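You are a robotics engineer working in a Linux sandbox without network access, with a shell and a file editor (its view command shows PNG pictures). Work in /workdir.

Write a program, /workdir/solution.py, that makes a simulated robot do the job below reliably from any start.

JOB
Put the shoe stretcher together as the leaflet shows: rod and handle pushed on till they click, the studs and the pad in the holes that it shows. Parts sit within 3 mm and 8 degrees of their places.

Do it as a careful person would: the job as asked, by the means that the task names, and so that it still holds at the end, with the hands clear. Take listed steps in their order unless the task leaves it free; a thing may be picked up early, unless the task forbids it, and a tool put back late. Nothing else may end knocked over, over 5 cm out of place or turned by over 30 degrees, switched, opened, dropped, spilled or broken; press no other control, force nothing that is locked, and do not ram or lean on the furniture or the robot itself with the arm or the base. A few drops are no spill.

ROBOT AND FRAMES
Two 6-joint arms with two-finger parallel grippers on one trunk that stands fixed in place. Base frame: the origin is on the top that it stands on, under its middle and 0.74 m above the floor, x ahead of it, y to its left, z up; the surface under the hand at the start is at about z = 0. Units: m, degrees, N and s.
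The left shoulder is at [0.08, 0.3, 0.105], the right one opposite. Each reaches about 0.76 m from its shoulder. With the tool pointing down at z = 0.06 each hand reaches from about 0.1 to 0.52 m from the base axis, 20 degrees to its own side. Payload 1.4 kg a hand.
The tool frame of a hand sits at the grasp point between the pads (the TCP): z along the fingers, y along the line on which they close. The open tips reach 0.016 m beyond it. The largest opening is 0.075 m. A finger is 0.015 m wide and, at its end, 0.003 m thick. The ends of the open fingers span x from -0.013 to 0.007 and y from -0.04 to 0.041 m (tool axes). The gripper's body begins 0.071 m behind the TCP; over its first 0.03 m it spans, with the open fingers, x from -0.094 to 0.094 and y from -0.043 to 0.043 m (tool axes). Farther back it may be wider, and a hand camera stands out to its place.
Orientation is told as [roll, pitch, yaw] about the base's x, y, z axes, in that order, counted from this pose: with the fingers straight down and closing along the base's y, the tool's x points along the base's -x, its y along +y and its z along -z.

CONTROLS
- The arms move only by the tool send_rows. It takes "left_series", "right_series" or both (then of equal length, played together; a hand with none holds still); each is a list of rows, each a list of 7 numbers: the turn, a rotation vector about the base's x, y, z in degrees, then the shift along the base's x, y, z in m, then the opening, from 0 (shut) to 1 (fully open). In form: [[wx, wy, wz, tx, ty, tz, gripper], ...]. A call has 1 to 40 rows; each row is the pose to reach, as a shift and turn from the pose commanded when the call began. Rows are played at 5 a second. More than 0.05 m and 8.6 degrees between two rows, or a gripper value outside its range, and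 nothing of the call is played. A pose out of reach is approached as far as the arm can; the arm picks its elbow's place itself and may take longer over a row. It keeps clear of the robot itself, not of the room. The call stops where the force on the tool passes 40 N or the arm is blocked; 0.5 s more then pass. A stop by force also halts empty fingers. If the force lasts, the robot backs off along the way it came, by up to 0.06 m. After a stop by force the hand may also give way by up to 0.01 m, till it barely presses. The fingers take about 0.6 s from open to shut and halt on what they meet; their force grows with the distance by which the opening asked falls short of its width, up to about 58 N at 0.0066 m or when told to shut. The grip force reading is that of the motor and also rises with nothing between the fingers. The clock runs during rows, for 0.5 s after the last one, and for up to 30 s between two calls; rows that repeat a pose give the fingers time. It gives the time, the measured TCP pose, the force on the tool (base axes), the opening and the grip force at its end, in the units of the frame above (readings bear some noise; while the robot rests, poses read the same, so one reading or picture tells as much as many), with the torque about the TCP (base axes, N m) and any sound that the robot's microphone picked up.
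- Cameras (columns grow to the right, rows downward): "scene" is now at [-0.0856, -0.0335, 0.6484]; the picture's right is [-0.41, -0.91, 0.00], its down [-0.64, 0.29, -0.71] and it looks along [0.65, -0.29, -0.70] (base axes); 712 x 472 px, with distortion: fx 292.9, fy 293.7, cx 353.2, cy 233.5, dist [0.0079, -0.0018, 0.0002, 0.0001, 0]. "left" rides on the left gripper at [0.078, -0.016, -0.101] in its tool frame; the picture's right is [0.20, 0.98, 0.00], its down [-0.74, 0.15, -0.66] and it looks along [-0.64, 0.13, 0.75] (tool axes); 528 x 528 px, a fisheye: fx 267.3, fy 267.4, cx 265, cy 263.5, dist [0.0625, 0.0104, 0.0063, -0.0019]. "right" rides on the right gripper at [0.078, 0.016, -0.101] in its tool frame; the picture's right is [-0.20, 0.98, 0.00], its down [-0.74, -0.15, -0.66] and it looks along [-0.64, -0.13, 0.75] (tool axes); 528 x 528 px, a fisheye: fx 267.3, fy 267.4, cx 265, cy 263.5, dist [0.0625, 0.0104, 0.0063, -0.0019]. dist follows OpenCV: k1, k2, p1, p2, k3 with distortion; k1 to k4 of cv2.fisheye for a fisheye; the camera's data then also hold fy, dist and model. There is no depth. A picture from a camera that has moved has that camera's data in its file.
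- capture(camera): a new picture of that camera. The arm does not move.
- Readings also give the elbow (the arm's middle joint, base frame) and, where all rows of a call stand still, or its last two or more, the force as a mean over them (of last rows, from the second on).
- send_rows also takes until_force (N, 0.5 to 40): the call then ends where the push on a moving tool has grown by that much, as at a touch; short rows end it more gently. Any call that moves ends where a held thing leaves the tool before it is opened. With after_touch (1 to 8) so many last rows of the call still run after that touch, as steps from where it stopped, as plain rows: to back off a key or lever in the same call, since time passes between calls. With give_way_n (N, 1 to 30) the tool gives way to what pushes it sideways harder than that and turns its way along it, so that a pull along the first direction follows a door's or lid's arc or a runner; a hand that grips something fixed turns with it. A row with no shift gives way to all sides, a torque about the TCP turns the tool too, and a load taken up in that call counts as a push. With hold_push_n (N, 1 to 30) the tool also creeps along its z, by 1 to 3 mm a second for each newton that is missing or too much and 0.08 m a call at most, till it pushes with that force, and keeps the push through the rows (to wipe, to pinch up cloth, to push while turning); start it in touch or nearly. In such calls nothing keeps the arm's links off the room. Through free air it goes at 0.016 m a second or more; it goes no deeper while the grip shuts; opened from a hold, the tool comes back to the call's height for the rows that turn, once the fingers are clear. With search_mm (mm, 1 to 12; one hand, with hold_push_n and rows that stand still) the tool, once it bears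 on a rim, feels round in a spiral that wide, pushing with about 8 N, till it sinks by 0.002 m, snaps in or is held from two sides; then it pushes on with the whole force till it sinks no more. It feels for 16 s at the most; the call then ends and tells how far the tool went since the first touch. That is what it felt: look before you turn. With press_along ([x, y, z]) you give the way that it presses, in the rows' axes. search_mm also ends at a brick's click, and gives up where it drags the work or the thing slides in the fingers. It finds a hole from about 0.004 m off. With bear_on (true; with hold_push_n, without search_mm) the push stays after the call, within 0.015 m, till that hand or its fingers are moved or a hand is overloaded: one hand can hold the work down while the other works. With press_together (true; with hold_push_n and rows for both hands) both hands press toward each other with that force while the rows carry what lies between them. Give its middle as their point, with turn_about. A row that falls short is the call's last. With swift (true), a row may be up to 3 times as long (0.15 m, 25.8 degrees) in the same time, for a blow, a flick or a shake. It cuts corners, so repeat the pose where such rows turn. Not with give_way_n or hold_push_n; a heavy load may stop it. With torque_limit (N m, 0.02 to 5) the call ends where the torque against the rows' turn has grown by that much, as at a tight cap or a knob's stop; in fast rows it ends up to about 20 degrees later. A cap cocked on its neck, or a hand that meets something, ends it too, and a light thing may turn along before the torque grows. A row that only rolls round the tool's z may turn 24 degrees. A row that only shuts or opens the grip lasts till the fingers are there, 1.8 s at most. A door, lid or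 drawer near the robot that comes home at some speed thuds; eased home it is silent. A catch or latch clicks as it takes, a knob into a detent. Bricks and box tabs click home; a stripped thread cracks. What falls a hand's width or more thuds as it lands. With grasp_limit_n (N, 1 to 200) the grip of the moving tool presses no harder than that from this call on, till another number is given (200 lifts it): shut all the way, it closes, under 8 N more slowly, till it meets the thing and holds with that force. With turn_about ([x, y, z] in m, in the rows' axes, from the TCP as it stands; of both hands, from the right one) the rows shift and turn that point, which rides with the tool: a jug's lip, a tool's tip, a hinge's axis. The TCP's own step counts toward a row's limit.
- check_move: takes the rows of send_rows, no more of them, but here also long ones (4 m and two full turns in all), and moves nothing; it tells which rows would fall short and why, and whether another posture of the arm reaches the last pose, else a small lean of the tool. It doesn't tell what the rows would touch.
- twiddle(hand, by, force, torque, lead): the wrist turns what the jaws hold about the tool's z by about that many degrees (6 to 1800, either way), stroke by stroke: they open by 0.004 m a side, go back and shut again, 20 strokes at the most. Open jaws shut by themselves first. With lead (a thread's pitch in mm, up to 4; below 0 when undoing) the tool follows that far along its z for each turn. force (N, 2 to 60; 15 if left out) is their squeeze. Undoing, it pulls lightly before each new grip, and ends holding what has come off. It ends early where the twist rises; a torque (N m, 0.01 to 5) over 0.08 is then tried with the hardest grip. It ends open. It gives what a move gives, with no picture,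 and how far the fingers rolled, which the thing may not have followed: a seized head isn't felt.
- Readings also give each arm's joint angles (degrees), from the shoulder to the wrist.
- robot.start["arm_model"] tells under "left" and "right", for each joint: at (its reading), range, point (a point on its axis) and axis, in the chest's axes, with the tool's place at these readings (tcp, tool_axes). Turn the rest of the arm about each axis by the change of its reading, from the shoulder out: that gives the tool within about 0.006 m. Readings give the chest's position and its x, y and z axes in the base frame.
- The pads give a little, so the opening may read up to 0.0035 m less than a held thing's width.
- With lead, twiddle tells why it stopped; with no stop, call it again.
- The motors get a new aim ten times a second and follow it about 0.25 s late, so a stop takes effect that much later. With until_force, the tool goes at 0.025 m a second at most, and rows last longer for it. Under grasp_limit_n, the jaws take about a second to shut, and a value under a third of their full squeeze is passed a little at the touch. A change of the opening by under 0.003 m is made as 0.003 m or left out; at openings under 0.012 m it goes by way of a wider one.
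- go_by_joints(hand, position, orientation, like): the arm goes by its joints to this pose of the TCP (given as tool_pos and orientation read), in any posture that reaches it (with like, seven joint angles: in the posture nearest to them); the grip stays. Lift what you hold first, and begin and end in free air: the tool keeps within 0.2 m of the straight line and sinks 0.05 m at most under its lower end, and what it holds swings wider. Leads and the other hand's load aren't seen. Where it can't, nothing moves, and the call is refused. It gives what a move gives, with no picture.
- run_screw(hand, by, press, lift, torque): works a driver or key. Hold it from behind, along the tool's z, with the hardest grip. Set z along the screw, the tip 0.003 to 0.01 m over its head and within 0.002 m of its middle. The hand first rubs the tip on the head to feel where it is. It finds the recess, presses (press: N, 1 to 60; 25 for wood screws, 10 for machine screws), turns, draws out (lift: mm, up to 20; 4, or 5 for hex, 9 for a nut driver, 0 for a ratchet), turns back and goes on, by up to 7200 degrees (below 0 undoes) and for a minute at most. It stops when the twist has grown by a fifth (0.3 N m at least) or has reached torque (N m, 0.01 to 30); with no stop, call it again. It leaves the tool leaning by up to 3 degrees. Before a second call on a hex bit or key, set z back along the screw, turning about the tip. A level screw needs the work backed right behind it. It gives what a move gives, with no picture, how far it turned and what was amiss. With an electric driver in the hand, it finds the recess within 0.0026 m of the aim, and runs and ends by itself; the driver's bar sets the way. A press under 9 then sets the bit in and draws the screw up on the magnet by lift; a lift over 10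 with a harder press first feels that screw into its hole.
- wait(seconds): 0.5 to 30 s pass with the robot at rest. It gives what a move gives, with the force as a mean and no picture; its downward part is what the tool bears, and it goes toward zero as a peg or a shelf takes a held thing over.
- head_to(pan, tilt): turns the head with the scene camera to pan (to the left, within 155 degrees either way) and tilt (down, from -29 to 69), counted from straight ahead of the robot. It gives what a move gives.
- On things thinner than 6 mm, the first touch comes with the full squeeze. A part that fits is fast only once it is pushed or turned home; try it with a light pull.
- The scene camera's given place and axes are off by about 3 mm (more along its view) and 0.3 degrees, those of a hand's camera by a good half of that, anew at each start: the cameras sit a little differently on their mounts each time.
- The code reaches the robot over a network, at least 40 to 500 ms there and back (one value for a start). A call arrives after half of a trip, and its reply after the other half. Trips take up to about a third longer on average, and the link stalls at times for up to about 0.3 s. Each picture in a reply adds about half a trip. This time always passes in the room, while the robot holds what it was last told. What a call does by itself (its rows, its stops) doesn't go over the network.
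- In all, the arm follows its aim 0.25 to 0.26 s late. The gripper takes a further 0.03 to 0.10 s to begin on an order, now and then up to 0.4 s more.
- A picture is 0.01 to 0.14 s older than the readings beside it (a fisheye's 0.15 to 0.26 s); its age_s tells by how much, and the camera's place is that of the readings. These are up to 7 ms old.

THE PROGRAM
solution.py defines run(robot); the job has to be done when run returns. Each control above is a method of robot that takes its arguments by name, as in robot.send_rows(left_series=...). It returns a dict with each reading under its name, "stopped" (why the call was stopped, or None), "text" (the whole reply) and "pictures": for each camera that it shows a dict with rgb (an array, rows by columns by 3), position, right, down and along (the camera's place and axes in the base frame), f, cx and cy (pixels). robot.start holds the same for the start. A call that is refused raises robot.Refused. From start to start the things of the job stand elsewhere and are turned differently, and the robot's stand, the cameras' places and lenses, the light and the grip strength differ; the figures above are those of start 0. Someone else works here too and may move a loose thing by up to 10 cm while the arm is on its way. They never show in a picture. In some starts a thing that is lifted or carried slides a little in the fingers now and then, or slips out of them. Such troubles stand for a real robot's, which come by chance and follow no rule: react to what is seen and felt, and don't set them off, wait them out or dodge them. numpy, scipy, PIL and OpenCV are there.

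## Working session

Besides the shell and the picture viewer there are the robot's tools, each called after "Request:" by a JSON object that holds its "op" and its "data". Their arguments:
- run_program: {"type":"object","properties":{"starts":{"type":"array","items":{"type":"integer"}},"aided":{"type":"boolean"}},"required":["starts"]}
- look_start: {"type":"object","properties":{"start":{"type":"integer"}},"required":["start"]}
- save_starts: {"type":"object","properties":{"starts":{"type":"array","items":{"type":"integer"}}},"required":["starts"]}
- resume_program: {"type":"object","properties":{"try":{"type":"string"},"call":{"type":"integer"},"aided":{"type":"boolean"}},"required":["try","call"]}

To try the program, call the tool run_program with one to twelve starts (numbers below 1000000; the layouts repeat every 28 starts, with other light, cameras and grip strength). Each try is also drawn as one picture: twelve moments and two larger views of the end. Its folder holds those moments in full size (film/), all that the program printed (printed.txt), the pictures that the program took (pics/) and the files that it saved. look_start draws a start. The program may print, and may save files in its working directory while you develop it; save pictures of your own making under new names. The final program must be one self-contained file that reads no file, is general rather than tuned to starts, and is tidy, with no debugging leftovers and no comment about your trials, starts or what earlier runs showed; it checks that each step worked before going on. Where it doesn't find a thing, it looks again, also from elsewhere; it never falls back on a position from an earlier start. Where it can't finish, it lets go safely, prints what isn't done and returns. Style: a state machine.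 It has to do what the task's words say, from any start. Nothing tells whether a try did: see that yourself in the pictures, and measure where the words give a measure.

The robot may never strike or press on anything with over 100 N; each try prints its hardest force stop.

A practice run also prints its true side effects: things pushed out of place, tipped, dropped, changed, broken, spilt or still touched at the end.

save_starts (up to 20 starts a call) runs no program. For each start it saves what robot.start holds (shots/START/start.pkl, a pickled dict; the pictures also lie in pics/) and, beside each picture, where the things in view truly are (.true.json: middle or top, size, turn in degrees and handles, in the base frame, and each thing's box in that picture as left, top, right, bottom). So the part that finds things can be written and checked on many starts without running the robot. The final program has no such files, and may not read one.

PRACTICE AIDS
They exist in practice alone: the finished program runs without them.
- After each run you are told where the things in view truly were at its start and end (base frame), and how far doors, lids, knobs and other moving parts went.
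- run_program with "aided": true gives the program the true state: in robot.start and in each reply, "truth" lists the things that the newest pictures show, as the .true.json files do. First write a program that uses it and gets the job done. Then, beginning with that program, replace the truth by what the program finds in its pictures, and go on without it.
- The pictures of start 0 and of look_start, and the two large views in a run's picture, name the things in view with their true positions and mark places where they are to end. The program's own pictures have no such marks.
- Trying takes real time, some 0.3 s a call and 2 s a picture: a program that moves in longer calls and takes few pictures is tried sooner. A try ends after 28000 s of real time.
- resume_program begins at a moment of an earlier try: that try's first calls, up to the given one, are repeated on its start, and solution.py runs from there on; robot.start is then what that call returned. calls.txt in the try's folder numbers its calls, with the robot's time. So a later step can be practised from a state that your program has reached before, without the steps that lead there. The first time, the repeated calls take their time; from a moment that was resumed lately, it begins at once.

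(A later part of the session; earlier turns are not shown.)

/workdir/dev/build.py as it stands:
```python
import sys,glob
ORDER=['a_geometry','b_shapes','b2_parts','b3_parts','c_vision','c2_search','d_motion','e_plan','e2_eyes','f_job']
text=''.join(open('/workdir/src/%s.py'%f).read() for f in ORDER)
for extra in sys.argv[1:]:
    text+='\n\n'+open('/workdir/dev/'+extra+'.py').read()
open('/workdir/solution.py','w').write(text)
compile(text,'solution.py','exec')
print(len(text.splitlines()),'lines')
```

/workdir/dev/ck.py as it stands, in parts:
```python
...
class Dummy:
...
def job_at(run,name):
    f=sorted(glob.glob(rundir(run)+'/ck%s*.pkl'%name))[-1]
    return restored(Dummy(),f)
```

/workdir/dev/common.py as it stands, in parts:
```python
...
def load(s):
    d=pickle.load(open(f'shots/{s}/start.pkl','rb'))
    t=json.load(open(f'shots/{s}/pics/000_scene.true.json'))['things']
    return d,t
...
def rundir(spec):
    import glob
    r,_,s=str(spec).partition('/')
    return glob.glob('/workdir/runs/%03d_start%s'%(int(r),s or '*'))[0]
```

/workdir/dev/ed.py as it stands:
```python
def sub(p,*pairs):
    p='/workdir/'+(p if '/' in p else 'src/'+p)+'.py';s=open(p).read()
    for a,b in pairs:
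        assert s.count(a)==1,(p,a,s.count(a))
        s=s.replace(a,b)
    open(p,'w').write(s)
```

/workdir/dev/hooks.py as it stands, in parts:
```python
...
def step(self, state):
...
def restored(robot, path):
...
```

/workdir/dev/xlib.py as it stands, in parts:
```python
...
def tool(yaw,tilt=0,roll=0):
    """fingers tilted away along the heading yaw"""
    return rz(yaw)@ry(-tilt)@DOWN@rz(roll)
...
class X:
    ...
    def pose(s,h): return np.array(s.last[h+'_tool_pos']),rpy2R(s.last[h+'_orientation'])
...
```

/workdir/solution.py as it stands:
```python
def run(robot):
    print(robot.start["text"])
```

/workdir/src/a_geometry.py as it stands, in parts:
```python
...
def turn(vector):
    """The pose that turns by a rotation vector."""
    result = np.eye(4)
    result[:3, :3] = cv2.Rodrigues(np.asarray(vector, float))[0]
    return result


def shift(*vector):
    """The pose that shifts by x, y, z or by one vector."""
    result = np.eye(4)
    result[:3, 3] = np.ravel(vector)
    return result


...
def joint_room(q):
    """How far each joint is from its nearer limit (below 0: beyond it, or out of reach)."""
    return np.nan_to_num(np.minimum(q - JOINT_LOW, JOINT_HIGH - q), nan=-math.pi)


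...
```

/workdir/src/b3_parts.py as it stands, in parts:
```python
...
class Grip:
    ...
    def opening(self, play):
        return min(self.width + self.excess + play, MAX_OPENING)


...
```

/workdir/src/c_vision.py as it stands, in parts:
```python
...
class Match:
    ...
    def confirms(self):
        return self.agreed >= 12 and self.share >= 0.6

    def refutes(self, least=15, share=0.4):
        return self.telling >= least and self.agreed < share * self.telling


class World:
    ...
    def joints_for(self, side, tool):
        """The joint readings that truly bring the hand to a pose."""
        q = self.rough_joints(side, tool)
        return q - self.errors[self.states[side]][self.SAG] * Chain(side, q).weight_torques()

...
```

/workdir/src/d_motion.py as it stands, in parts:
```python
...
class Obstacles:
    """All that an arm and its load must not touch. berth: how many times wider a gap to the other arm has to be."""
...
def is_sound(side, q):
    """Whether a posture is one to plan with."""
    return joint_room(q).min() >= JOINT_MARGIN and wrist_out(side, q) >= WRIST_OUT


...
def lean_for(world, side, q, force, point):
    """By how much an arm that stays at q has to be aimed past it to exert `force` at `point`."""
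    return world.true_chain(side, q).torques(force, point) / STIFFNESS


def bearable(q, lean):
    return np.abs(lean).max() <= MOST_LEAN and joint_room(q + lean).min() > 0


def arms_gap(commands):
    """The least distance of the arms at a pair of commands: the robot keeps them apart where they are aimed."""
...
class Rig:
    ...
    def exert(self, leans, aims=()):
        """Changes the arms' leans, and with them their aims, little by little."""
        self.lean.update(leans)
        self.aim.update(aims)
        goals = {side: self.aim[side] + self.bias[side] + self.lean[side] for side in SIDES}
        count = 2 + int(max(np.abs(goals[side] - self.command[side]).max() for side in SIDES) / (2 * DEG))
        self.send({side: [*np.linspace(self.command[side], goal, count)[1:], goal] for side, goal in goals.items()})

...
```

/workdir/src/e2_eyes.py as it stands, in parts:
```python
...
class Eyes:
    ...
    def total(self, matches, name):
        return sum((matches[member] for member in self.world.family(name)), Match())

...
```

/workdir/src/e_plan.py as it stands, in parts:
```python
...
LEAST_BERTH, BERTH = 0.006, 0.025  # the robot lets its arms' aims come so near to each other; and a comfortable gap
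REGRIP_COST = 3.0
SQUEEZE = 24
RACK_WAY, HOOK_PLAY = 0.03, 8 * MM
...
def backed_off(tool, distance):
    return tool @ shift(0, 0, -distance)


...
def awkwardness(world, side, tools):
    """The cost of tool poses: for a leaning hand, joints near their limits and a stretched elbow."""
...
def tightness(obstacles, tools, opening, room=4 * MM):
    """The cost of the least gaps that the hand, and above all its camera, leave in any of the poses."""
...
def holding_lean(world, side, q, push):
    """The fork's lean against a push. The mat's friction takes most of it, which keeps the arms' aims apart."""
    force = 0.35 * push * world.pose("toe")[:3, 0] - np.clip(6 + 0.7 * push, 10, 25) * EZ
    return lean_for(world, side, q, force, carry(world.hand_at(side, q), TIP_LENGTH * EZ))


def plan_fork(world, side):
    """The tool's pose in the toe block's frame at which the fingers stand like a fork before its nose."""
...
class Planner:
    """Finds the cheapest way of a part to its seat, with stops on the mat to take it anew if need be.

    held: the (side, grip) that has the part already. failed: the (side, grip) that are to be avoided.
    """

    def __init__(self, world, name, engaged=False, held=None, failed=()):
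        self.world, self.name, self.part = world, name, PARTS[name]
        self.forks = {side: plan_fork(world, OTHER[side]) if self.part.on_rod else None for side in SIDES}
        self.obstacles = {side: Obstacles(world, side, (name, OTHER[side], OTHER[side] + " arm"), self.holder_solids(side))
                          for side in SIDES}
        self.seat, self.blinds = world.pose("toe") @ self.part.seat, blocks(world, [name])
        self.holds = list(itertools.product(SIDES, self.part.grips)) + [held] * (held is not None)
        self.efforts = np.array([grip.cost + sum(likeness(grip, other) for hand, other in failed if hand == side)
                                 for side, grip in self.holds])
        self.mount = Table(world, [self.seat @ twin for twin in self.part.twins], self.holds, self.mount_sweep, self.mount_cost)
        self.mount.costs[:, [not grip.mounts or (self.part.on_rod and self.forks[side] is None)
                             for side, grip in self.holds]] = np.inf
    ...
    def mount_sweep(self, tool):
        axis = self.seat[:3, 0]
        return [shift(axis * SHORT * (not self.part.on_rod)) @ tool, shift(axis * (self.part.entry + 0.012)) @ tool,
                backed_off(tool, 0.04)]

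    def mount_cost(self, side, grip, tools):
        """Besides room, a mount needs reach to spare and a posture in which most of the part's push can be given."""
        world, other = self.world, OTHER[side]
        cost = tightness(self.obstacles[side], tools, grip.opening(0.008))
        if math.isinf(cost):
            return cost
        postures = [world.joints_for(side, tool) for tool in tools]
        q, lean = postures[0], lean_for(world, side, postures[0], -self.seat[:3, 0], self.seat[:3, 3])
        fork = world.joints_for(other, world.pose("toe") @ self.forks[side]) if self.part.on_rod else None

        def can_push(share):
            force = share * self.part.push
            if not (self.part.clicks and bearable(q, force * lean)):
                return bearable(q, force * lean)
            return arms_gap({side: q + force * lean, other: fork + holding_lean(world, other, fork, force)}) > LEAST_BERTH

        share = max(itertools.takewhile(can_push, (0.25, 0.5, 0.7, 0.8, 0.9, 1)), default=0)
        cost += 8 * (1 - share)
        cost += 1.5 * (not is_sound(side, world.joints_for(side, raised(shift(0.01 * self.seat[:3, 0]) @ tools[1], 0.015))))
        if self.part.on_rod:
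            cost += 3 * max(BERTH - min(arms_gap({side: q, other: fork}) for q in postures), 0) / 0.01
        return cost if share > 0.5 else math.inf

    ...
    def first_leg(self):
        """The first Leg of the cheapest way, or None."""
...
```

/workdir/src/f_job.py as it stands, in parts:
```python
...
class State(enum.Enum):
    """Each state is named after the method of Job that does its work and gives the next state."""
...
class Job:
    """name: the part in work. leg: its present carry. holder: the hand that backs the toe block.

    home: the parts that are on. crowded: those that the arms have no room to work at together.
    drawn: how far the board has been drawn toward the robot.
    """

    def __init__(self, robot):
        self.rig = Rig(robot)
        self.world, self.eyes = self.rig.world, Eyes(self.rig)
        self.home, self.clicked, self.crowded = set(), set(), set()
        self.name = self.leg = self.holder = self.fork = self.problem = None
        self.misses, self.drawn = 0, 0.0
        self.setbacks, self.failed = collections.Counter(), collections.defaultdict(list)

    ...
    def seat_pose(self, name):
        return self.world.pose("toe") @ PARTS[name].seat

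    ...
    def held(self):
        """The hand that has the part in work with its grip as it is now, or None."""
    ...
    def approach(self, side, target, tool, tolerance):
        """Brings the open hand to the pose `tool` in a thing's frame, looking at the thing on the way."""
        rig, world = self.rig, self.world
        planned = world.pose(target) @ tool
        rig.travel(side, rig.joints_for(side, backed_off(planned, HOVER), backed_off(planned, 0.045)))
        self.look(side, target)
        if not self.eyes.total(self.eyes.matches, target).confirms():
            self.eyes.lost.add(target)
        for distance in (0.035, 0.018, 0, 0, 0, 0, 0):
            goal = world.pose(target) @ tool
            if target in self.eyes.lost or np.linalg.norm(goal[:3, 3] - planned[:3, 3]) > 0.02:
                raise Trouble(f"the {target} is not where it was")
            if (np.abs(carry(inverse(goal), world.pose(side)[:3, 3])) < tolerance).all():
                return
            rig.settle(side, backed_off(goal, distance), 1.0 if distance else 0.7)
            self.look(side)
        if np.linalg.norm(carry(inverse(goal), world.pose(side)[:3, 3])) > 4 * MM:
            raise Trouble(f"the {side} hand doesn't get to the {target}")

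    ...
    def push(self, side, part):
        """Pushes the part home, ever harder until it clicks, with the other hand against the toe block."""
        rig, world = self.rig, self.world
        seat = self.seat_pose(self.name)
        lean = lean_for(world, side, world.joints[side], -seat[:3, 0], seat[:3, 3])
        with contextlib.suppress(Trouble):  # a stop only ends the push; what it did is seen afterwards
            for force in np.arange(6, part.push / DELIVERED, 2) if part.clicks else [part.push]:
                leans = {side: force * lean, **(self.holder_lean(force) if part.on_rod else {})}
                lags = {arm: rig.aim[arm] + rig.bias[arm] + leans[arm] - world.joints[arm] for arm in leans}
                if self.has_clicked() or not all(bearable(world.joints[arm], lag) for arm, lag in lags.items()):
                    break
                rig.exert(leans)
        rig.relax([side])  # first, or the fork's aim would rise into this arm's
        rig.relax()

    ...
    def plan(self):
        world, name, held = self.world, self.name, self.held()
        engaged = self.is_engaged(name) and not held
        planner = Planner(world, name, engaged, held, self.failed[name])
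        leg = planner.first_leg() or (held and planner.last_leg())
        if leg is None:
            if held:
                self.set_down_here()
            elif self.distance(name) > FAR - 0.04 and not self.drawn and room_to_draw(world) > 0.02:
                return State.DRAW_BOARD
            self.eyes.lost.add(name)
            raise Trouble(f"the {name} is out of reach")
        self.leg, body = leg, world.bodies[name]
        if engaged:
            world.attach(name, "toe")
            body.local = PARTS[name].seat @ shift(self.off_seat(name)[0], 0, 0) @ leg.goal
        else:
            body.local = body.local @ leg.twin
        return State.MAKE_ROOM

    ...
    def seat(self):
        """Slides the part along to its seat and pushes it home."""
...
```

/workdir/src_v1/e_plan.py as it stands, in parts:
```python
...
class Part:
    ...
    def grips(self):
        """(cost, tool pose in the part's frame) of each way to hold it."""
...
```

```bash
cd /workdir && python3 dev/build.py && cat dev/ck.py dev/load.py; ls runs/050_start343888/*.pkl | grep ck | sed 's/.*\///' | tr '\n' ' '; cat src/e2_eyes.py | sed -n 1,140p
```

```text
2587 lines
exec(open('/workdir/dev/load.py').read())
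exec(open('/workdir/dev/hooks.py').read())
class Dummy:
    start={};Refused=Exception
def job_at(run,name):
    f=sorted(glob.glob(rundir(run)+'/ck%s*.pkl'%name))[-1]
    return restored(Dummy(),f)
import sys,glob,pickle,json,time,os
sys.path.insert(0,'/workdir/dev')
for _f in ['/workdir/src/%s.py'%f for f in ['a_geometry','b_shapes','b2_parts','b3_parts','c_vision','c2_search','d_motion','e_plan','e2_eyes','f_job']]: os.path.exists(_f) and exec(compile(open(_f).read(),_f,'exec'))
from common import pk,bgr,mont,lab,crop,get,rundir
from common import load as load_start
np.set_printoptions(suppress=True,linewidth=200,precision=2)
def overlay(w,pic,names=None,k=2,show=('rack',)):
    im=cv2.resize(np.ascontiguousarray(pic.raw[...,::-1].astype(np.uint8)),None,fx=k,fy=k,interpolation=cv2.INTER_CUBIC)
    cam=w.camera_pose(pic)
    for o in w.outlines(pic,names or [b.name for b in w.known()]+['left','right']):
        off,sure=w.measure(pic,o,np.zeros((len(o.points),len(w.cov))),2.5)
        for p,a,s in zip(pic.pixels(carry(inverse(cam),o.points)),off,sure):
            cv2.circle(im,tuple(int(round(v*k+(k-1)/2)) for v in p),1 if k>1 else 0,(0,255,0) if s>0 and abs(a)<1 else (0,255,255) if s>0 else (255,128,0) if s<0 else (0,0,255),-1)
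    for n,so,P in w.placed_solids(pic.camera):
        if so.colour is None and n in show:
            for p in pic.pixels(carry(inverse(cam)@P,so.outline(carry(inverse(P),cam[:3,3]),.008)[0])):cv2.circle(im,tuple(int(round(v*k+(k-1)/2)) for v in p),0,(255,0,255),-1)
    return im[::-1,::-1] if pic.fisheye else im

def seed(w,truth):
    b=get(truth,'board');w.place('board',None,shift(*b['centre'][:2],.009)@turn(EZ*b['yaw']*DEG),[0,0,.5*DEG,3*MM,3*MM,0])
    flat=[.1*DEG,.1*DEG,1*DEG,1*MM,1*MM,.1*MM]
    w.place('rack','board',shift(0,-.09,0),flat);w.place('toe','board',shift(-.069,.0405,.024),flat)
    h=get(truth,'heel');w.place('heel',None,shift(*h['centre'][:2],.033)@turn(EZ*h['yaw']*DEG)@shift(-.0275,0,0),[0]*6);w.attach('heel','board');w.place('heel','board',w.bodies['heel'].local,np.array(flat)*[1,1,2,2,2,1])
    s=[.5*DEG]*3+[1*MM,1*MM,.5*MM]
    w.place('rod','rack',shift(-.0865,-.009,.024),s);w.place('spacer','rack',shift(.115,-.009,.026),s);w.place('handle','rack',shift(.222,.015,.025),s)
    for i,u in enumerate((-.26,-.212,-.164)):w.place('stud%d'%(i+1),'rack',shift(u,-.03,.0235)@UP,s)
    w.place('pad','rack',shift(-.235,.03,.0235)@UP,s)
ck000_SURVEY.pkl ck011_CHOOSE.pkl ck011_FIND.pkl ck019_CHOOSE.pkl ck019_MAKE_ROOM.pkl ck019_PLAN.pkl ck036_TAKE.pkl ck049_LINE_UP.pkl ck049_MAKE_ROOM.pkl ck058_ENGAGE.pkl ck060_SEAT.pkl ck076_LET_GO.pkl ck078_CHECK.pkl ck079_CHOOSE.pkl ck079_MAKE_ROOM.pkl ck079_PLAN.pkl ck084_TAKE.pkl ck100_MAKE_ROOM.pkl ck100_PLAN.pkl ck100_PUT_DOWN.pkl ck108_CHOOSE.pkl ck108_MAKE_ROOM.pkl ck108_PLAN.pkl ck123_TAKE.pkl ck139_LINE_UP.pkl ck139_MAKE_ROOM.pkl ck149_ENGAGE.pkl ck154_SEAT.pkl ck164_LET_GO.pkl ck166_CHECK.pkl ck167_CHOOSE.pkl ck167_MAKE_ROOM.pkl ck167_PLAN.pkl ck173_TAKE.pkl ck191_MAKE_ROOM.pkl ck191_PLAN.pkl ck191_PUT_DOWN.pkl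 ck200_CHOOSE.pkl ck200_MAKE_ROOM.pkl ck200_PLAN.pkl ck215_TAKE.pkl ck230_LINE_UP.pkl ck230_MAKE_ROOM.pkl ck245_ENGAGE.pkl ck247_SEAT.pkl ck255_LET_GO.pkl ck257_CHECK.pkl ck258_CHOOSE.pkl ck258_DRAW_RACK.pkl ck281_CHOOSE.pkl ck281_MAKE_ROOM.pkl ck281_PLAN.pkl ck281_TAKE.pkl ck297_MAKE_ROOM.pkl ck297_PLAN.pkl ck297_PUT_DOWN.pkl ck305_CHOOSE.pkl ck305_MAKE_ROOM.pkl ck305_PLAN.pkl ck322_TAKE.pkl ck341_LINE_UP.pkl ck341_MAKE_ROOM.pkl ck350_ENGAGE.pkl ck352_SEAT.pkl ck368_LET_GO.pkl ck374_CHECK.pkl ck375_CHOOSE.pkl ck375_MAKE_ROOM.pkl ck375_PLAN.pkl ck382_TAKE.pkl ck395_LINE_UP.pkl ck395_MAKE_ROOM.pkl ck403_ENGAGE.pkl ck405_SEAT.pkl ck408_LET_GO.pkl ck410_CHECK.pkl ck411_CHOOSE.pkl ck411_MAKE_ROOM.pkl ck411_PLAN.pkl ck411_TAKE.pkl ck423_LINE_UP.pkl ck423_MAKE_ROOM.pkl ck429_ENGAGE.pkl ck434_LINE_UP.pkl ck439_ENGAGE.pkl ck444_LINE_UP.pkl ck451_ENGAGE.pkl ck453_SEAT.pkl ck456_LET_GO.pkl ck458_CHECK.pkl ck459_CHOOSE.pkl ck459_MAKE_ROOM.pkl ck459_PLAN.pkl ck459_TAKE.pkl ck471_LINE_UP.pkl ck471_MAKE_ROOM.pkl ck484_ENGAGE.pkl ck486_SEAT.pkl ck489_LET_GO.pkl ck491_CHECK.pkl ck492_CHOOSE.pkl ck492_MAKE_ROOM.pkl ck492_PLAN.pkl ck492_TAKE.pkl ck504_LINE_UP.pkl ck504_MAKE_ROOM.pkl ck510_ENGAGE.pkl ck512_SEAT.pkl ck515_LET_GO.pkl ck517_CHECK.pkl ck518_CHOOSE.pkl ck518_INSPECT.pkl ck520_FINISH.pkl ck520_RETURN_BOARD.pkl 

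# ---------------------------------------------------------------- looking

REACHES = (40, 24, 14, 8, 4, 2.5, 2.5)
SLID = spread([0, 0, 1], [1, 1, 0])  # a thing on a level top may shift and turn a little
PUSHED = spread([0, 0, 8], [10, 10, 0])
SLIPPED = spread([3, 8, 3], [4, 0.5, 4])  # in the fingers
LYING = spread([0.7, 0.7, 6], [3, 3, 0.3])
LEAFLET_TURNS = np.arange(-14, 15, 2) * DEG
LEAFLET_PLACES = box(np.arange(-0.1, 0.101, 0.008), np.arange(0.266, 0.37, 0.005), (-MAT_HEIGHT,))


class Eyes:
    """Takes pictures and keeps the world model true to them.

    lost: things that are not where they were. tumbled: those that may have another side up.
    """

    def __init__(self, rig):
        self.rig, self.world = rig, rig.world
        self.lost, self.tumbled = set(), set(PARTS) - {"heel"}
        self.picture, self.matches = None, {}
        self.leaflet_scores = -np.add.outer((LEAFLET_TURNS / (4 * DEG)) ** 2,
                                            (((LEAFLET_PLACES - [0, 0.29, 0]) / [0.03, 0.015, 1]) ** 2).sum(1))

    def fit(self, fresh=(), start=None):
        """Fits all known things. A load is fitted only while `fresh`: it shows the same in every picture."""
        world, camera = self.world, self.picture.camera
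        names = [body.name for body in world.known() if body.name != "leaflet"]
        passive = [member for name in self.lost if world.is_known(name) for member in world.family(name)]
        if camera in SIDES:
            passive += [name for name in world.load(camera) if name not in fresh]
            names += [camera] * (self.rig.asked_opening[camera] > 0 and not self.rig.lean[camera].any())
        return world.fit(self.picture, names, REACHES, passive, start)

    def total(self, matches, name):
        return sum((matches[member] for member in self.world.family(name)), Match())

    def scenery(self, matches):
        """How well a picture is matched at all: by the board alone, or with the things on it."""
        return max(matches["board"], self.total(matches, "board"), key=lambda match: (match.confirms(), match.share))

    def look(self, camera, fresh=()):
        """Corrects the model by a new picture; tells whether the picture could be matched."""
        world = self.world
        self.picture = self.rig.capture(camera)
        prior = world.snapshot()
        self.matches = self.fit(fresh)
        if self.scenery(self.matches).share < 0.75:
            self.try_other_starts(prior, fresh)
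        if not self.scenery(self.matches).confirms():
            world.restore(prior)
            self.matches = {name: Match() for name in self.matches}
            return False
        for name in ("toe", "rack", *PARTS):
            if world.is_known(name) and world.bodies[name].parent != "toe":
                prior = self.follow(name, prior, fresh)
        return True

    def try_other_starts(self, prior, fresh):
        """A camera's place may be too far off for the search for edges to take hold at once."""
        world = self.world
        best = world.snapshot()
        for _ in range(10):
            world.restore(prior)
            start = self.rig.dice.multivariate_normal(np.zeros(len(world.cov)), world.cov, check_valid="ignore")
            matches = self.fit(fresh, start)
            if sum(matches.values(), Match()).agreed > sum(self.matches.values(), Match()).agreed:
                self.matches, best = matches, world.snapshot()
                if self.scenery(matches).share > 0.85:
                    break
        world.restore(best)

    def follow(self, name, prior, fresh):
        """Tries whether a thing that matches badly has moved a little, else counts it lost. Gives the prior to go on with."""
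        world, match = self.world, self.total(self.matches, name)
        held = world.root(name) in SIDES
        if name not in self.lost and match.telling >= 15 and match.share < (0.9 if held else 0.7):
            best = world.snapshot()
            world.restore(prior)
            world.loosen(name, SLIPPED if held else PUSHED)
            loosened = world.snapshot()
            matches = self.fit((*fresh, name))
            moved = self.total(matches, name)
            if moved.confirms() and moved.agreed > 1.15 * match.agreed + 5:
                self.matches, match, prior = matches, moved, loosened
            else:
                world.restore(best)
        large = name == "toe" or (held and PARTS[name].on_rod)
        if name != "rack" and match.refutes(45 if large else 15, 0.25 if held else 0.4):
            self.lost.add(name)
        elif match.confirms() and match.share > 0.8:
            self.lost.discard(name)
        return prior

    def locate_board(self):
        """Searches a new scene picture for the board; tells whether the rack and the toe block bear the find out."""
        world = self.world
        self.picture = self.rig.capture("scene")
        prior = world.snapshot()
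        for board in likely_boards(world, self.picture):
            world.place("board", None, board, spread([0, 0, 3], [10, 10, 0]))
            world.colours.clear()
            world.balance(self.picture)
            world.place("rack", "board", shift(0, -0.09, 0), 2 * SLID)
            world.place("toe", "board", shift(-0.068, 0.04, 0.024), 3 * SLID)
            for name, pose in ON_RACK.items():
                world.place(name, "rack", pose, spread(0.7, [1, 0.5, 0.4]))
            matches = world.fit(self.picture, ["board", "rack", "toe"])
            match = matches["rack"] + matches["toe"]
            if match.agreed > 60 and match.share > 0.75:
                return True
            world.restore(prior)
        return False

    def locate_leaflet(self):
        """Puts the leaflet where, beside the board, it fits this picture and the earlier ones best."""
        world, board = self.world, self.world.pose("board")
        attitudes = [turn((heading(board[:3, 0]) + angle) * EZ) for angle in LEAFLET_TURNS]
        places, free = carry(board, LEAFLET_PLACES), open_view(world, self.picture, ["leaflet"])
        self.leaflet_scores += score_poses(world, self.picture, free, "leaflet", attitudes, places, 0.006)
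        row, column = np.unravel_index(self.leaflet_scores.argmax(), self.leaflet_scores.shape)
        world.place("leaflet", None, shift(places[column]) @ attitudes[row], spread(0, 0))

    def patches(self, name, count=3):
        """The places where the last picture may show a thing, likeliest first."""
        free = open_view(self.world, self.picture, (name, *self.lost))
        return likely_places(self.world, self.picture, free, SHAPES[name][PARTS[name].key if name in PARTS else 0], count)

    def search(self, name):
        """Searches the last picture for a thing that lies on a level top; tells whether it was found for sure."""
        world, solid = self.world, SHAPES[name][0]
        rests = [lying(name, np.eye(4), half) for half in (0, 1)] if name == "toe" else PARTS[name].rests
        rests = rests if name in (*self.tumbled, "toe") else rests[:1]
        free = open_view(world, self.picture, (name, *self.lost))
        turns = np.arange(0, 2 * math.pi, np.clip(solid.thickness / solid.radius / 4, 3 * DEG, 15 * DEG))
        attitudes, poses = [turn(angle * EZ) @ rest for rest in rests for angle in turns], []
        for _, place in self.patches(name):
            radius, best = 0.012 + 0.6 * solid.thickness, []
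```

```bash
cd /workdir && python3 - <<'E'
import glob,re,collections
res=collections.defaultdict(dict)
for f in sorted(glob.glob('runs/0[3-5]*_start*/printed.txt')):
    L=open(f).read().splitlines()
    name=None;n=0
    for i,l in enumerate(L):
        m=re.match(r'([A-Z_]+) (\w+) \[call',l)
        if m:
            if m.group(1)=='SEAT': name=m.group(2);n=0
            else: name=None
        if name in('rod','handle'):
            if 'heard: snap' in l:
                res[name][f.split('_start')[1].split('/')[0]]=6+2*n; name=None
            elif re.match(r'\s+exert \w \d+deg.*\] \w \d+deg',l): n+=1
for k,v in res.items():
    print(k,len(v),sorted(collections.Counter(v.values()).items()))
E
cat > dev/t100.py <<'E'
exec(open('/workdir/dev/ck.py').read())
job,st=job_at('50/343888','305_PLAN')
w=job.world
toe=w.pose('toe'); seat=job.seat_pose('handle')
part=PARTS['handle']
print('toe',toe[:3,3])
def limit(side,q,fork,hl=holding_lean):
    other=OTHER[side]
    lean=lean_for(w,side,q,-seat[:3,0],seat[:3,3])
    for f in np.arange(10,46,1):
        if not bearable(q,f*lean): return '%db'%f
        if arms_gap({side:q+f*lean,other:fork+hl(w,other,fork,f)})<LEAST_BERTH: return '%dc'%f
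    return '46 '
for side in SIDES:
    other=OTHER[side]
    pf=plan_fork(w,other); print(side,'planned fork tilt',math.acos(-(toe@pf)[2,2])/DEG)
    obst=Obstacles(w,other,(*w.load(other),side,side+' arm'))
    for pitch in range(-55,1,5):
        p=pitch*DEG
        F=toe@shift(-0.139, 0, TIP_HALF_WIDTH * math.sin(abs(p)) - 0.020) @ turn(p * EY) @ FINGERS_DOWN@shift(0,0,-TIP_LENGTH)
        fq=w.joints_for(other,F)
        row=[]
        for g in part.grips:
            for tw in part.twins:
                T=seat@tw@g.tool
                q=w.joints_for(side,T)
                tilt=math.atan2(T[0,2],-T[2,2])/DEG
                if is_sound(side,q) and g.cost==part.grips[0].cost and T[2,2]<0 and (T@HAND_CAMERA[side])[0,3]<T[0,3]:
                    row.append((round(tilt),limit(side,q,fq)))
        print(pitch,'sound',is_sound(other,fq),'awk %.1f'%awkwardness(w,other,np.array([F,backed_off(F,HOVER)])).max(),'tight %.1f'%tightness(obst,[F,backed_off(F,HOVER)],MAX_OPENING),' '.join('%d:%s'%r for r in sorted(set(row)) if r[0]%10==0 or 1)[:200])
E
python3 dev/t100.py
```

```text
rod 33 [(8, 1), (10, 1), (12, 2), (14, 5), (16, 3), (18, 5), (20, 3), (22, 5), (24, 3), (26, 3), (30, 2)]
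handle 33 [(6, 1), (12, 1), (14, 7), (16, 6), (18, 8), (20, 5), (22, 2), (24, 2), (26, 1)]
toe [0.3 0.1 0. ]
left planned fork tilt 29.999999999999964
-55 sound True awk 1.1 tight inf 5:10b 10:16b 15:22b 20:23b 25:24b 30:25b 35:26b 40:27b 45:29b 50:31b 55:34b 60:38b
-50 sound True awk 0.8 tight inf 5:10b 10:16b 15:22b 20:23b 25:24b 30:25b 35:26b 40:27b 45:29b 50:31b 55:34b 60:38b
-45 sound True awk 0.7 tight inf 5:10b 10:16b 15:22b 20:23b 25:24b 30:25b 35:26b 40:27b 45:29b 50:31b 55:34b 60:38b
-40 sound True awk 0.5 tight inf 5:10b 10:16b 15:22b 20:23b 25:24b 30:25b 35:26b 40:27b 45:29b 50:31b 55:34b 60:37c
-35 sound True awk 0.4 tight inf 5:10b 10:16b 15:22b 20:23b 25:24b 30:25b 35:26b 40:27b 45:29b 50:31b 55:34b 60:33c
-30 sound True awk 0.3 tight 0.1 5:10b 10:16b 15:22b 20:23b 25:24b 30:25b 35:25c 40:26c 45:29b 50:31b 55:33c 60:26c
-25 sound True awk 0.2 tight 0.1 5:10b 10:10c 15:22b 20:23b 25:24b 30:22c 35:22c 40:24c 45:29b 50:31b 55:20c 60:12c
-20 sound True awk 0.1 tight 0.1 5:10b 10:16b 15:22b 20:23b 25:20c 30:19c 35:20c 40:23c 45:29b 50:16c 55:10c 60:10c
-15 sound True awk 0.1 tight 0.1 5:10b 10:16b 15:22b 20:20c 25:17c 30:17c 35:18c 40:23c 45:13c 50:10c 55:10c 60:10c
-10 sound True awk 0.1 tight 0.1 5:10b 10:16b 15:19c 20:16c 25:13c 30:14c 35:17c 40:13c 45:10c 50:10c 55:10c 60:10c
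-5 sound True awk 0.1 tight 0.1 5:10b 10:16b 15:15c 20:12c 25:11c 30:12c 35:10c 40:10c 45:10c 50:10c 55:10c 60:10c
0 sound True awk 0.3 tight 0.1 5:10b 10:14c 15:11c 20:10c 25:10c 30:11c 35:10c 40:10c 45:10c 50:10c 55:10c 60:10c
right planned fork tilt 34.999999999999964
-55 sound True awk 1.7 tight inf 30:24b 35:35b 40:37b 45:40b 50:44b 55:46  60:45c
-50 sound True awk 1.5 tight inf 30:24b 35:35b 40:37b 45:40b 50:44b 55:44c 60:41c
-45 sound True awk 1.3 tight inf 30:24b 35:35b 40:37b 45:40b 50:44b 55:41c 60:37c
-40 sound True awk 1.1 tight 0.1 30:24b 35:34c 40:37b 45:40b 50:40c 55:37c 60:34c
-35 sound True awk 0.8 tight 0.1 30:24b 35:33c 40:36c 45:40b 50:37c 55:34c 60:31c
-30 sound True awk 0.6 tight 0.1 30:24b 35:30c 40:37b 45:40b 50:34c 55:30c 60:27c
-25 sound True awk 0.5 tight 0.1 30:24b 35:27c 40:37b 45:36c 50:31c 55:26c 60:15c
-20 sound True awk 0.3 tight 0.1 30:23c 35:28c 40:34c 45:31c 50:22c 55:13c 60:10c
-15 sound True awk 0.1 tight 0.1 30:20c 35:28c 40:29c 45:23c 50:12c 55:10c 60:10c
-10 sound True awk 0.0 tight 0.1 30:20c 35:25c 40:22c 45:14c 50:10c 55:10c 60:10c
-5 sound True awk 0.0 tight 0.1 30:16c 35:23c 40:20c 45:10c 50:10c 55:10c 60:10c
0 sound True awk 0.0 tight 0.1 30:18c 35:16c 40:12c 45:10c 50:10c 55:10c 60:10c
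```

```bash
cd /workdir && python3 - <<'E'
exec(open('/workdir/dev/ed.py').read())
sub('e_plan',
 ("""    held: the (side, grip) that has the part already. failed: the (side, grip) that are to be avoided.
    \"\"\"

    def __init__(self, world, name, engaged=False, held=None, failed=()):
        self.world, self.name, self.part = world, name, PARTS[name]
""","""    held: the (side, grip) that has the part already. failed: the (side, grip) that are to be avoided.
    too_weak: a push that has not been enough for the part.
    \"\"\"

    def __init__(self, world, name, engaged=False, held=None, failed=(), too_weak=0):
        self.world, self.name, self.part, self.too_weak = world, name, PARTS[name], too_weak
"""),
 ("        cost += 8 * (1 - share)\n","        cost += PUSH_COST * (1 - share) + 6 * (share * self.part.push <= self.too_weak)\n"),
 ("REGRIP_COST = 3.0\n","REGRIP_COST, PUSH_COST = 3.0, 12.0\n"))
sub('f_job',
 ("""    drawn: how far the board has been drawn toward the robot.
""","""    drawn: how far the board has been drawn toward the robot. pushed: the hardest push that each part has had.
"""),
 ("        self.misses, self.drawn = 0, 0.0\n","        self.misses, self.drawn, self.pushed = 0, 0.0, collections.Counter()\n"),
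 ("""                    break
                rig.exert(leans)
""","""                    break
                self.pushed[self.name] = max(self.pushed[self.name], force)
                rig.exert(leans)
"""),
 ("Planner(world, name, engaged, held, self.failed[name])","Planner(world, name, engaged, held, self.failed[name], self.pushed[name] * PARTS[name].clicks)"),
 ("""        if not self.eyes.total(self.eyes.matches, target).confirms():
            self.eyes.lost.add(target)
""","""        guide = "toe" if world.bodies[target].parent == "toe" else target  # a block may hide a part that is on the rod
        if not self.eyes.total(self.eyes.matches, guide).confirms() or self.eyes.matches[target].refutes():
            self.eyes.lost.add(target)
"""))
E
grep -n "class Match" -A32 src/c_vision.py; cat > dev/t101.py <<'E'
exec(open('/workdir/dev/ck.py').read())
Planner.first_leg=_first
import re
def summary(job,P):
    out=[]
    for tb,pl,h in P.entries or []:
        side,g=P.holds[h]; tool=tb.poses[pl]@g.tool
        out.append('%s%.0f'%(side[0],math.acos(-tool[2,2])/DEG))
    tb,pl,h=P.entries[-1]; side,g=P.holds[h]; w=job.world;other=OTHER[side]
    q=w.joints_for(side,tb.poses[pl]@g.tool);fork=w.joints_for(other,w.pose('toe')@P.forks[side])
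    lean=lean_for(w,side,q,-P.seat[:3,0],P.seat[:3,3])
    for f in range(10,46):
        if not bearable(q,f*lean) or arms_gap({side:q+f*lean,other:fork+holding_lean(w,other,fork,f)})<LEAST_BERTH: break
    return '%s lim %d c %.1f'%('-'.join(out),f,P.cost)
seen=set()
for d in sorted(glob.glob('/workdir/runs/0[345]*_start*'),reverse=True):
    s=int(d.split('start')[1])
    if not glob.glob(d+'/ck*PLAN.pkl'): continue
    if (s%28) in seen and s%28 not in (20,25,27): continue
    names=set()
    for f in sorted(glob.glob(d+'/ck*_PLAN.pkl')):
        st=pickle.load(open(f,'rb'));name=st['job']['name']
        if name not in('rod','handle') or name in names: continue
        names.add(name)
        try: job,_=restored(Dummy(),f)
        except Exception as e: print(e);continue
        if job.held(): continue
        res=[]
        for PUSH_COST in (8.,12.):
            P=Planner(job.world,name);P.first_leg();res.append(summary(job,P) if P.entries else 'none')
        print(s%28,d.split('/')[-1],name,res[0],'|',res[1] if res[0].split(' c')[0]!=res[1].split(' c')[0] else 'same',flush=True)
    if 'handle' in names: seen.add(s%28)
E
timeout 560 python3 dev/t101.py
```

```text
147:class Match:
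148-    """How a thing's outline agrees with a picture: points on an edge, points that tell anything, all points."""
149-
150-    def __init__(self, agreed=0, telling=0, shown=0):
151-        self.agreed, self.telling, self.shown = agreed, telling, shown
152-        self.share = agreed / max(telling, 0.5 * shown, 1)
153-
154-    def __add__(self, other):
155-        return Match(self.agreed + other.agreed, self.telling + other.telling, self.shown + other.shown)
156-
157-    def confirms(self):
158-        return self.agreed >= 12 and self.share >= 0.6
159-
160-    def refutes(self, least=15, share=0.4):
161-        return self.telling >= least and self.agreed < share * self.telling
162-
163-
164-class World:
165-    """A Kalman filter over the places of all things and over the errors of arms and cameras.
166-
167-    An arm's errors are its joints' offsets, their sag under the arm's weight, a shift of its foot,
168-    a slack that fades as it moves, and its camera's seat. Pictures correct everything together, by
169-    matching the outlines of the things' models to colour edges.
170-    """
171-
172-    ARM_SPREAD = np.concatenate([
173-        np.array([1.5, 1.5, 1.5, 3, 3, 3]) * DEG, np.array([0, 0.6, 0.6, 6, 6, 0]) * 1e-3, [5 * MM] * 3,
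174-        [0.25 * DEG] * 3, [0.8 * MM] * 3, [0.2 * DEG] * 3, [1.3 * MM, 1.3 * MM, 2.5 * MM]])
175-    OFFSET, SAG, FOOT, SLACK, SEAT = slice(0, 6), slice(6, 12), slice(12, 15), slice(15, 21), slice(21, 27)
176-    USUAL_SAG = np.array([0, 1, 1, 10, 10, 0]) * 1e-3
177-    SCENE_SPREAD = np.array([0.3 * DEG] * 3 + [3 * MM, 3 * MM, 5 * MM])
178-
179-    def __init__(self, start):
20 050_start343888 rod r15-r45 lim 33 c 3.8 | same
20 050_start343888 handle r45-r45-r40-r40 lim 37 c 11.8 | same
25 046_start71033 rod r15-r30 lim 30 c 3.6 | r15-r45 lim 33 c 4.2
25 046_start71033 handle r45-r45-l30-l30 lim 25 c 11.2 | same
20 046_start67024 rod r15-r45 lim 33 c 3.8 | same
20 046_start67024 handle r45-r45-l35-l35 lim 26 c 11.4 | same
12 046_start66008 rod r15-r30 lim 29 c 3.6 | r15-r45 lim 33 c 4.2
12 046_start66008 handle r45-r45-l30-l30 lim 25 c 10.3 | r45-r45-r40-r40 lim 35 c 10.7
27 046_start65015 rod r15-r30 lim 30 c 3.6 | r15-r45 lim 33 c 4.2
27 046_start65015 handle r40-r40 lim 37 c 5.8 | same
25 046_start279577 rod r15-r30 lim 30 c 3.8 | r15-r45 lim 33 c 4.2
25 046_start279577 handle r45-r45-l35-l35 lim 26 c 11.5 | r45-r45-r40-r40 lim 36 c 11.9
20 046_start229200 rod r15-r45 lim 33 c 3.8 | same
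20 046_start229200 handle r45-r45-r40-r40 lim 36 c 12.1 | same
13 043_start76005 rod r10-r18 lim 35 c 0.4 | same
13 043_start76005 handle r20-r20 lim 35 c 0.3 | same
0 043_start75012 rod r10-r10 lim 29 c 1.7 | same
0 043_start75012 handle r30-r30 lim 29 c 2.7 | r25-r25 lim 31 c 3.2
24 043_start74028 rod r20-r20 lim 38 c 0.5 | same
24 043_start74028 handle r5-r5 lim 32 c 0.8 | same
17 043_start73013 rod r20-r20 lim 39 c 0.6 | same
17 043_start73013 handle r5-r5 lim 35 c 0.1 | same
3 043_start72019 rod r20-r20 lim 39 c 0.5 | same
3 043_start72019 handle r5-r5 lim 35 c 0.4 | same
25 043_start71033 rod r15-r30 lim 30 c 3.6 | r15-r45 lim 33 c 4.2
25 043_start71033 handle r45-r45-l30-l30 lim 25 c 11.4 | r45-r45-r40-r40 lim 35 c 11.9
14 043_start70014 rod r10-r18 lim 32 c 1.2 | same
14 043_start70014 handle r40-r40 lim 40 c 4.4 | same
26 043_start64006 rod r10-r10 lim 28 c 2.0 | r30-r41 lim 35 c 2.7
26 043_start64006 handle r30-r30 lim 31 c 3.3 | same
20 041_start67024 rod r15-r45 lim 33 c 3.8 | same
20 041_start67024 handle r45-r45-l30-l30 lim 25 c 11.3 | same
27 041_start65015 rod r15-r30 lim 30 c 3.6 | r15-r45 lim 33 c 4.2
27 041_start65015 handle r45-r45-l30-l30 lim 25 c 10.1 | r45-r45-r40-r40 lim 35 c 10.5
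4 041_start63004 rod r15-r30 lim 25 c 4.4 | r15-r60 lim 37 c 4.5
4 041_start63004 handle r46-r45-l30-l30 lim 25 c 10.6 | same
9 041_start62001 rod r10-r18 lim 28 c 2.0 | same
9 041_start62001 handle r40-r40 lim 26 c 5.8 | same
7 041_start61019 rod r0-r30 lim 32 c 2.4 | same
7 041_start61019 handle r40-r40 lim 36 c 5.3 | same
21 041_start31857 rod r10-r10 lim 28 c 1.7 | same
21 041_start31857 handle r30-r30 lim 31 c 3.1 | same
27 035_start47207 rod r15-r30 lim 30 c 3.6 | r15-r45 lim 33 c 4.2
27 035_start47207 handle r45-r45-l30-l30 lim 25 c 10.0 | r45-r45-r40-r40 lim 35 c 10.6
27 031_start615 rod r15-r30 lim 30 c 3.6 | r15-r45 lim 33 c 4.2
27 031_start615 handle r45-r45-l30-l30 lim 25 c 10.1 | r45-r45-r40-r40 lim 35 c 10.6
25 031_start613 rod r15-r30 lim 30 c 3.7 | r15-r45 lim 33 c 4.2
25 031_start613 handle r45-r45-l30-l30 lim 25 c 11.3 | same
20 031_start608 rod r15-r45 lim 33 c 3.8 | same
20 031_start608 handle r45-r45-l30-l30 lim 25 c 11.4 | same
```

```bash
cd /workdir && cat > dev/t102.py <<'E'
exec(open('/workdir/dev/t101.py').read().split('seen=set()')[0])
for run,name in (('41/62001','handle'),('41/62001','rod'),('46/71033','handle'),('41/63004','handle'),('43/75012','handle'),('43/75012','rod'),('41/31857','rod'),('41/31857','handle'),('43/64006','handle')):
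    for f in sorted(glob.glob(rundir(run)+'/ck*_CHECK.pkl')):
        st=pickle.load(open(f,'rb'))
        if st['job']['name']==name: break
    job,_=restored(Dummy(),f); w=job.world
    res=[]
    for weak in (0,26,30):
        P=Planner(w,name,True,None,[],weak);P.first_leg();res.append(summary(job,P) if P.entries else 'none')
    print(run,name,w.pose('toe')[:2,3],res)
E
python3 dev/t102.py
```

```text
41/62001 handle [ 0.4 -0.2] ['r25-r25 lim 26 c 7.6', 'r25-r25 lim 26 c 19.6', 'r25-r25 lim 26 c 19.6']
41/62001 rod [ 0.4 -0.2] ['r18-r18 lim 28 c 5.8', 'r18-r18 lim 28 c 5.8', 'r48-r48 lim 38 c 6.6']
46/71033 handle [0.3 0.1] ['l25-l25 lim 24 c 7.6', 'r40-r40 lim 34 c 9.0', 'r40-r40 lim 34 c 9.0']
41/63004 handle [0.3 0.1] ['l30-l30 lim 25 c 7.8', 'r40-r40 lim 34 c 8.5', 'r40-r40 lim 34 c 8.5']
43/75012 handle [ 0.4 -0.2] ['r15-r15 lim 29 c 4.9', 'r15-r15 lim 29 c 4.9', 'r40-r40 lim 37 c 5.1']
43/75012 rod [ 0.4 -0.2] ['r42-r42 lim 38 c 4.1', 'r42-r42 lim 38 c 4.1', 'r42-r42 lim 38 c 4.1']
41/31857 rod [ 0.4 -0.2] ['r42-r42 lim 37 c 4.1', 'r42-r42 lim 37 c 4.1', 'r42-r42 lim 37 c 4.1']
41/31857 handle [ 0.4 -0.2] ['r30-r30 lim 31 c 3.0', 'r30-r30 lim 31 c 3.0', 'r30-r30 lim 31 c 3.0']
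43/64006 handle [ 0.4 -0.2] ['r20-r20 lim 29 c 5.1', 'r20-r20 lim 29 c 5.1', 'r20-r20 lim 29 c 17.1']
```

```bash
cd /workdir && cat > dev/t103.py <<'E'
exec(open('/workdir/dev/t101.py').read().split('seen=set()')[0])
for run,name in (('41/62001','handle'),('43/64006','handle')):
    for f in sorted(glob.glob(rundir(run)+'/ck*_CHECK.pkl')):
        st=pickle.load(open(f,'rb'))
        if st['job']['name']==name: break
    job,_=restored(Dummy(),f); w=job.world
    P=Planner(w,name,True,None,[],0)
    print(np.round(P.seat[:3,3],3))
    for pl in range(len(P.mount.poses)):
      for h,(side,g) in enumerate(P.holds):
        if np.isinf(P.mount.costs[pl,h]) or g.cost>0.3 and 0: continue
        awk=P.mount.costs[pl,h]
        T=P.mount.poses[pl]@g.tool; other=OTHER[side]
        q=w.joints_for(side,T);fork=w.joints_for(other,w.pose('toe')@P.forks[side])
        lean=lean_for(w,side,q,-P.seat[:3,0],P.seat[:3,3]);why=''
        for f in range(10,46):
            if np.abs(f*lean).max()>MOST_LEAN: why='lean';break
            if not bearable(q,f*lean): why='joint%d'%joint_room(q+f*lean).argmin();break
            if arms_gap({side:q+f*lean,other:fork+holding_lean(w,other,fork,f)})<LEAST_BERTH: why='crowd';break
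        t=tightness(P.obstacles[side],P.mount_sweep(T),g.opening(.008))
        if pl==0: print(side,pl,'tilt %.0f'%(math.acos(-T[2,2])/DEG),'g %.1f awk %.1f tight %.1f'%(g.cost,awk,t),f,why,np.round(q/DEG),np.round(f*lean/DEG))
E
python3 dev/t103.py; grep -n "JOINT_RANGE\|LIMITS\|STIFFNESS =" src/*.py | head
```

```text
[ 0.5 -0.3  0. ]
right 0 tilt 60 g 0.0 awk 1.2 tight inf 41 lean [  8.  23. 115.  -9.  36.  29.] [  8.   2.   7.  29. -14.  -0.]
right 0 tilt 60 g 0.5 awk 1.2 tight inf 41 lean [  8.  22. 116.  -9.  37.  29.] [  8.   2.   7.  29. -14.  -0.]
right 0 tilt 55 g 0.0 awk 1.0 tight inf 37 lean [  7.  23. 110.   0.  33.  31.] [  7.   1.   6.  29. -15.  -0.]
right 0 tilt 55 g 0.5 awk 1.0 tight inf 37 lean [  7.  23. 111.   1.  33.  32.] [  7.   1.   6.  30. -15.  -0.]
right 0 tilt 50 g 0.0 awk 0.8 tight inf 34 lean [  6.  25. 105.   9.  30.  33.] [  7.   1.   6.  30. -15.  -0.]
right 0 tilt 50 g 0.5 awk 0.8 tight inf 34 lean [  6.  24. 105.   9.  30.  33.] [  7.   1.   6.  30. -15.  -0.]
right 0 tilt 45 g 0.0 awk 0.7 tight inf 31 lean [ 5. 26. 99. 17. 27. 34.] [  6.   1.   5.  29. -15.  -0.]
right 0 tilt 45 g 0.5 awk 0.7 tight inf 31 lean [  5.  26. 100.  18.  27.  35.] [  6.   1.   5.  29. -15.  -0.]
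right 0 tilt 40 g 0.0 awk 0.5 tight inf 26 crowd [ 3. 29. 93. 25. 23. 35.] [  5.   1.   4.  26. -13.  -0.]
right 0 tilt 40 g 0.5 awk 0.5 tight 1.8 26 crowd [ 4. 28. 94. 26. 23. 36.] [  5.   1.   4.  26. -14.  -0.]
right 0 tilt 35 g 0.0 awk 0.4 tight 0.5 24 crowd [ 2. 31. 87. 33. 20. 36.] [  5.   1.   4.  25. -13.  -0.]
right 0 tilt 35 g 0.5 awk 0.4 tight 0.3 23 crowd [ 2. 31. 87. 33. 20. 36.] [  5.   1.   4.  25. -13.  -0.]
right 0 tilt 30 g 0.0 awk 0.3 tight 0.0 27 lean [ 1. 35. 80. 41. 17. 36.] [  5.   1.   4.  30. -15.  -0.]
right 0 tilt 30 g 0.5 awk 0.3 tight 0.0 26 lean [ 1. 34. 80. 41. 17. 36.] [  5.   1.   4.  29. -15.  -0.]
right 0 tilt 25 g 0.0 awk 0.2 tight 0.0 26 lean [-0. 39. 72. 49. 13. 36.] [  5.   1.   4.  30. -15.  -0.]
right 0 tilt 25 g 0.5 awk 0.2 tight 0.0 25 lean [-0. 38. 72. 49. 13. 36.] [  5.   1.   4.  29. -15.  -0.]
right 0 tilt 20 g 0.0 awk 0.6 tight 0.0 25 lean [-1. 43. 64. 57. 10. 36.] [  5.   1.   4.  30. -15.  -0.]
right 0 tilt 20 g 0.5 awk 0.6 tight 0.0 25 lean [-1. 43. 63. 57. 10. 36.] [  5.   1.   4.  30. -15.  -0.]
right 0 tilt 15 g 0.0 awk 1.2 tight 0.0 19 joint3 [-2. 49. 53. 65.  7. 36.] [  4.   1.   3.  23. -11.  -0.]
right 0 tilt 15 g 0.5 awk 1.3 tight 0.0 18 joint3 [-2. 49. 53. 66.  7. 36.] [  4.   1.   3.  22. -11.  -0.]
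[ 0.5 -0.3  0. ]
right 0 tilt 60 g 0.0 awk 1.2 tight inf 42 crowd [ 10.  21. 116.   0.  47.  35.] [  9.   1.   5.  24. -18.   0.]
right 0 tilt 60 g 0.5 awk 1.2 tight inf 42 crowd [ 10.  20. 117.   1.  48.  35.] [  9.   1.   5.  24. -19.   0.]
right 0 tilt 55 g 0.0 awk 1.0 tight inf 45  [  8.  21. 112.   9.  43.  37.] [ 10.   1.   6.  29. -22.   0.]
right 0 tilt 55 g 0.5 awk 1.0 tight inf 45  [  9.  21. 112.   9.  43.  38.] [ 10.   1.   6.  29. -23.   0.]
right 0 tilt 50 g 0.0 awk 0.8 tight inf 42 lean [  7.  22. 107.  16.  39.  39.] [  9.   1.   6.  30. -23.   0.]
right 0 tilt 50 g 0.5 awk 0.8 tight inf 41 lean [  7.  22. 108.  17.  39.  39.] [  9.   1.   5.  29. -23.   0.]
right 0 tilt 45 g 0.0 awk 0.7 tight inf 38 lean [  5.  23. 103.  23.  35.  40.] [  8.   1.   5.  29. -23.   0.]
right 0 tilt 45 g 0.5 awk 0.7 tight inf 38 lean [  5.  23. 103.  24.  35.  40.] [  8.   1.   5.  29. -23.   0.]
right 0 tilt 40 g 0.0 awk 0.5 tight inf 28 crowd [ 4. 25. 98. 30. 31. 41.] [  6.   1.   4.  23. -18.   0.]
right 0 tilt 40 g 0.5 awk 0.5 tight 1.8 27 crowd [ 4. 25. 98. 30. 31. 41.] [  6.   1.   4.  23. -18.   0.]
right 0 tilt 35 g 0.0 awk 0.4 tight 0.5 25 crowd [ 2. 28. 92. 36. 27. 41.] [  6.   1.   4.  22. -17.   0.]
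right 0 tilt 35 g 0.5 awk 0.4 tight 0.3 24 crowd [ 2. 27. 92. 37. 27. 41.] [  5.   1.   3.  22. -16.   0.]
right 0 tilt 30 g 0.0 awk 0.3 tight 0.0 31 lean [ 1. 30. 87. 43. 22. 41.] [  7.   1.   5.  29. -21.   0.]
right 0 tilt 30 g 0.5 awk 0.3 tight 0.0 31 lean [ 1. 30. 87. 43. 23. 41.] [  7.   1.   5.  30. -22.   0.]
right 0 tilt 25 g 0.0 awk 0.2 tight 0.0 30 lean [-1. 33. 81. 49. 19. 41.] [  7.   1.   4.  30. -21.   0.]
right 0 tilt 25 g 0.5 awk 0.2 tight 0.0 29 lean [-1. 33. 81. 49. 19. 41.] [  6.   1.   4.  29. -21.   0.]
right 0 tilt 20 g 0.0 awk 0.1 tight 0.0 29 lean [-2. 37. 75. 55. 15. 40.] [  6.   1.   4.  30. -20.   0.]
right 0 tilt 20 g 0.5 awk 0.1 tight 0.0 28 lean [-2. 36. 74. 56. 15. 41.] [  6.   1.   4.  29. -20.   0.]
right 0 tilt 15 g 0.0 awk 0.2 tight 0.0 25 joint3 [-4. 41. 67. 62. 11. 40.] [  6.   1.   4.  27. -18.   0.]
right 0 tilt 15 g 0.5 awk 0.2 tight 0.0 24 joint3 [-4. 40. 67. 62. 11. 40.] [  5.   1.   3.  26. -17.   0.]
right 0 tilt 10 g 0.0 awk 0.6 tight 0.0 18 joint3 [-5. 45. 60. 69.  7. 39.] [  4.   1.   2.  20. -12.   0.]
right 0 tilt 10 g 0.5 awk 0.7 tight 0.0 17 joint3 [-5. 45. 59. 69.  7. 39.] [  4.   1.   2.  19. -12.   0.]
src/a_geometry.py:125:STIFFNESS = np.array([80.0, 80, 80, 10, 10, 10])  # N m per radian that a joint lies off its aim
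```

```bash
cd /workdir && for r in 046_start67024 046_start71033 046_start279577; do echo $r; grep -E "^(SEAT|LET_GO|PLAN) handle" runs/$r/printed.txt | tr '\n' ';'; echo; grep -A14 "^SEAT handle" runs/$r/printed.txt | grep -m1 "exert"; done
cat > dev/CONF.py <<'E'
CONF.update(seconds=3200,setbacks=9,misses=7)
def _main(job,state):
    orig=Job.push
    def push(self,side,part):
        if self.name=='handle' and not self.pushed['handle']:
            part.push=7; orig(self,side,part); part.push=34; self.pushed['handle']=26
        else: orig(self,side,part)
    Job.push=push
    while state is not State.DONE and 'handle' not in job.home: state=job.step(state)
CONF['main']=_main
E
python3 dev/build.py hooks
```

```text
046_start67024
PLAN handle [call 269, 1255 s, clock 678];PLAN handle [call 283, 1286 s, clock 704];PLAN handle [call 291, 1312 s, clock 722];PLAN handle [call 322, 1407 s, clock 793];SEAT handle [call 346, 1514 s, clock 869];LET_GO handle [call 357, 1553 s, clock 886];
   exert l 7deg [-3.3  0.2 -1.5] F [ 7.   0.2 -1.6] r 3deg [1.  0.2 0.4] F [-2.5 -2.   6.5]
046_start71033
PLAN handle [call 278, 1191 s, clock 667];PLAN handle [call 296, 1231 s, clock 700];PLAN handle [call 308, 1281 s, clock 736];SEAT handle [call 355, 1448 s, clock 850];LET_GO handle [call 369, 1491 s, clock 869];
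   exert l 7deg [-4.2 -0.3 -0.9] F [ 5.6 -0.1 -0.5] r 3deg [ 1.6 -0.1 -0.1] F [-3.  -3.   7.6]
046_start279577
PLAN handle [call 248, 1103 s, clock 619];PLAN handle [call 262, 1138 s, clock 645];PLAN handle [call 270, 1171 s, clock 667];SEAT handle [call 317, 1350 s, clock 782];LET_GO handle [call 328, 1389 s, clock 799];
   exert l 7deg [-4.1  0.2 -1.5] F [ 7.4 -1.5 -0.1] r 3deg [1.3 0.1 0.3] F [-3.5 -1.9  7.3]
2740 lines
```

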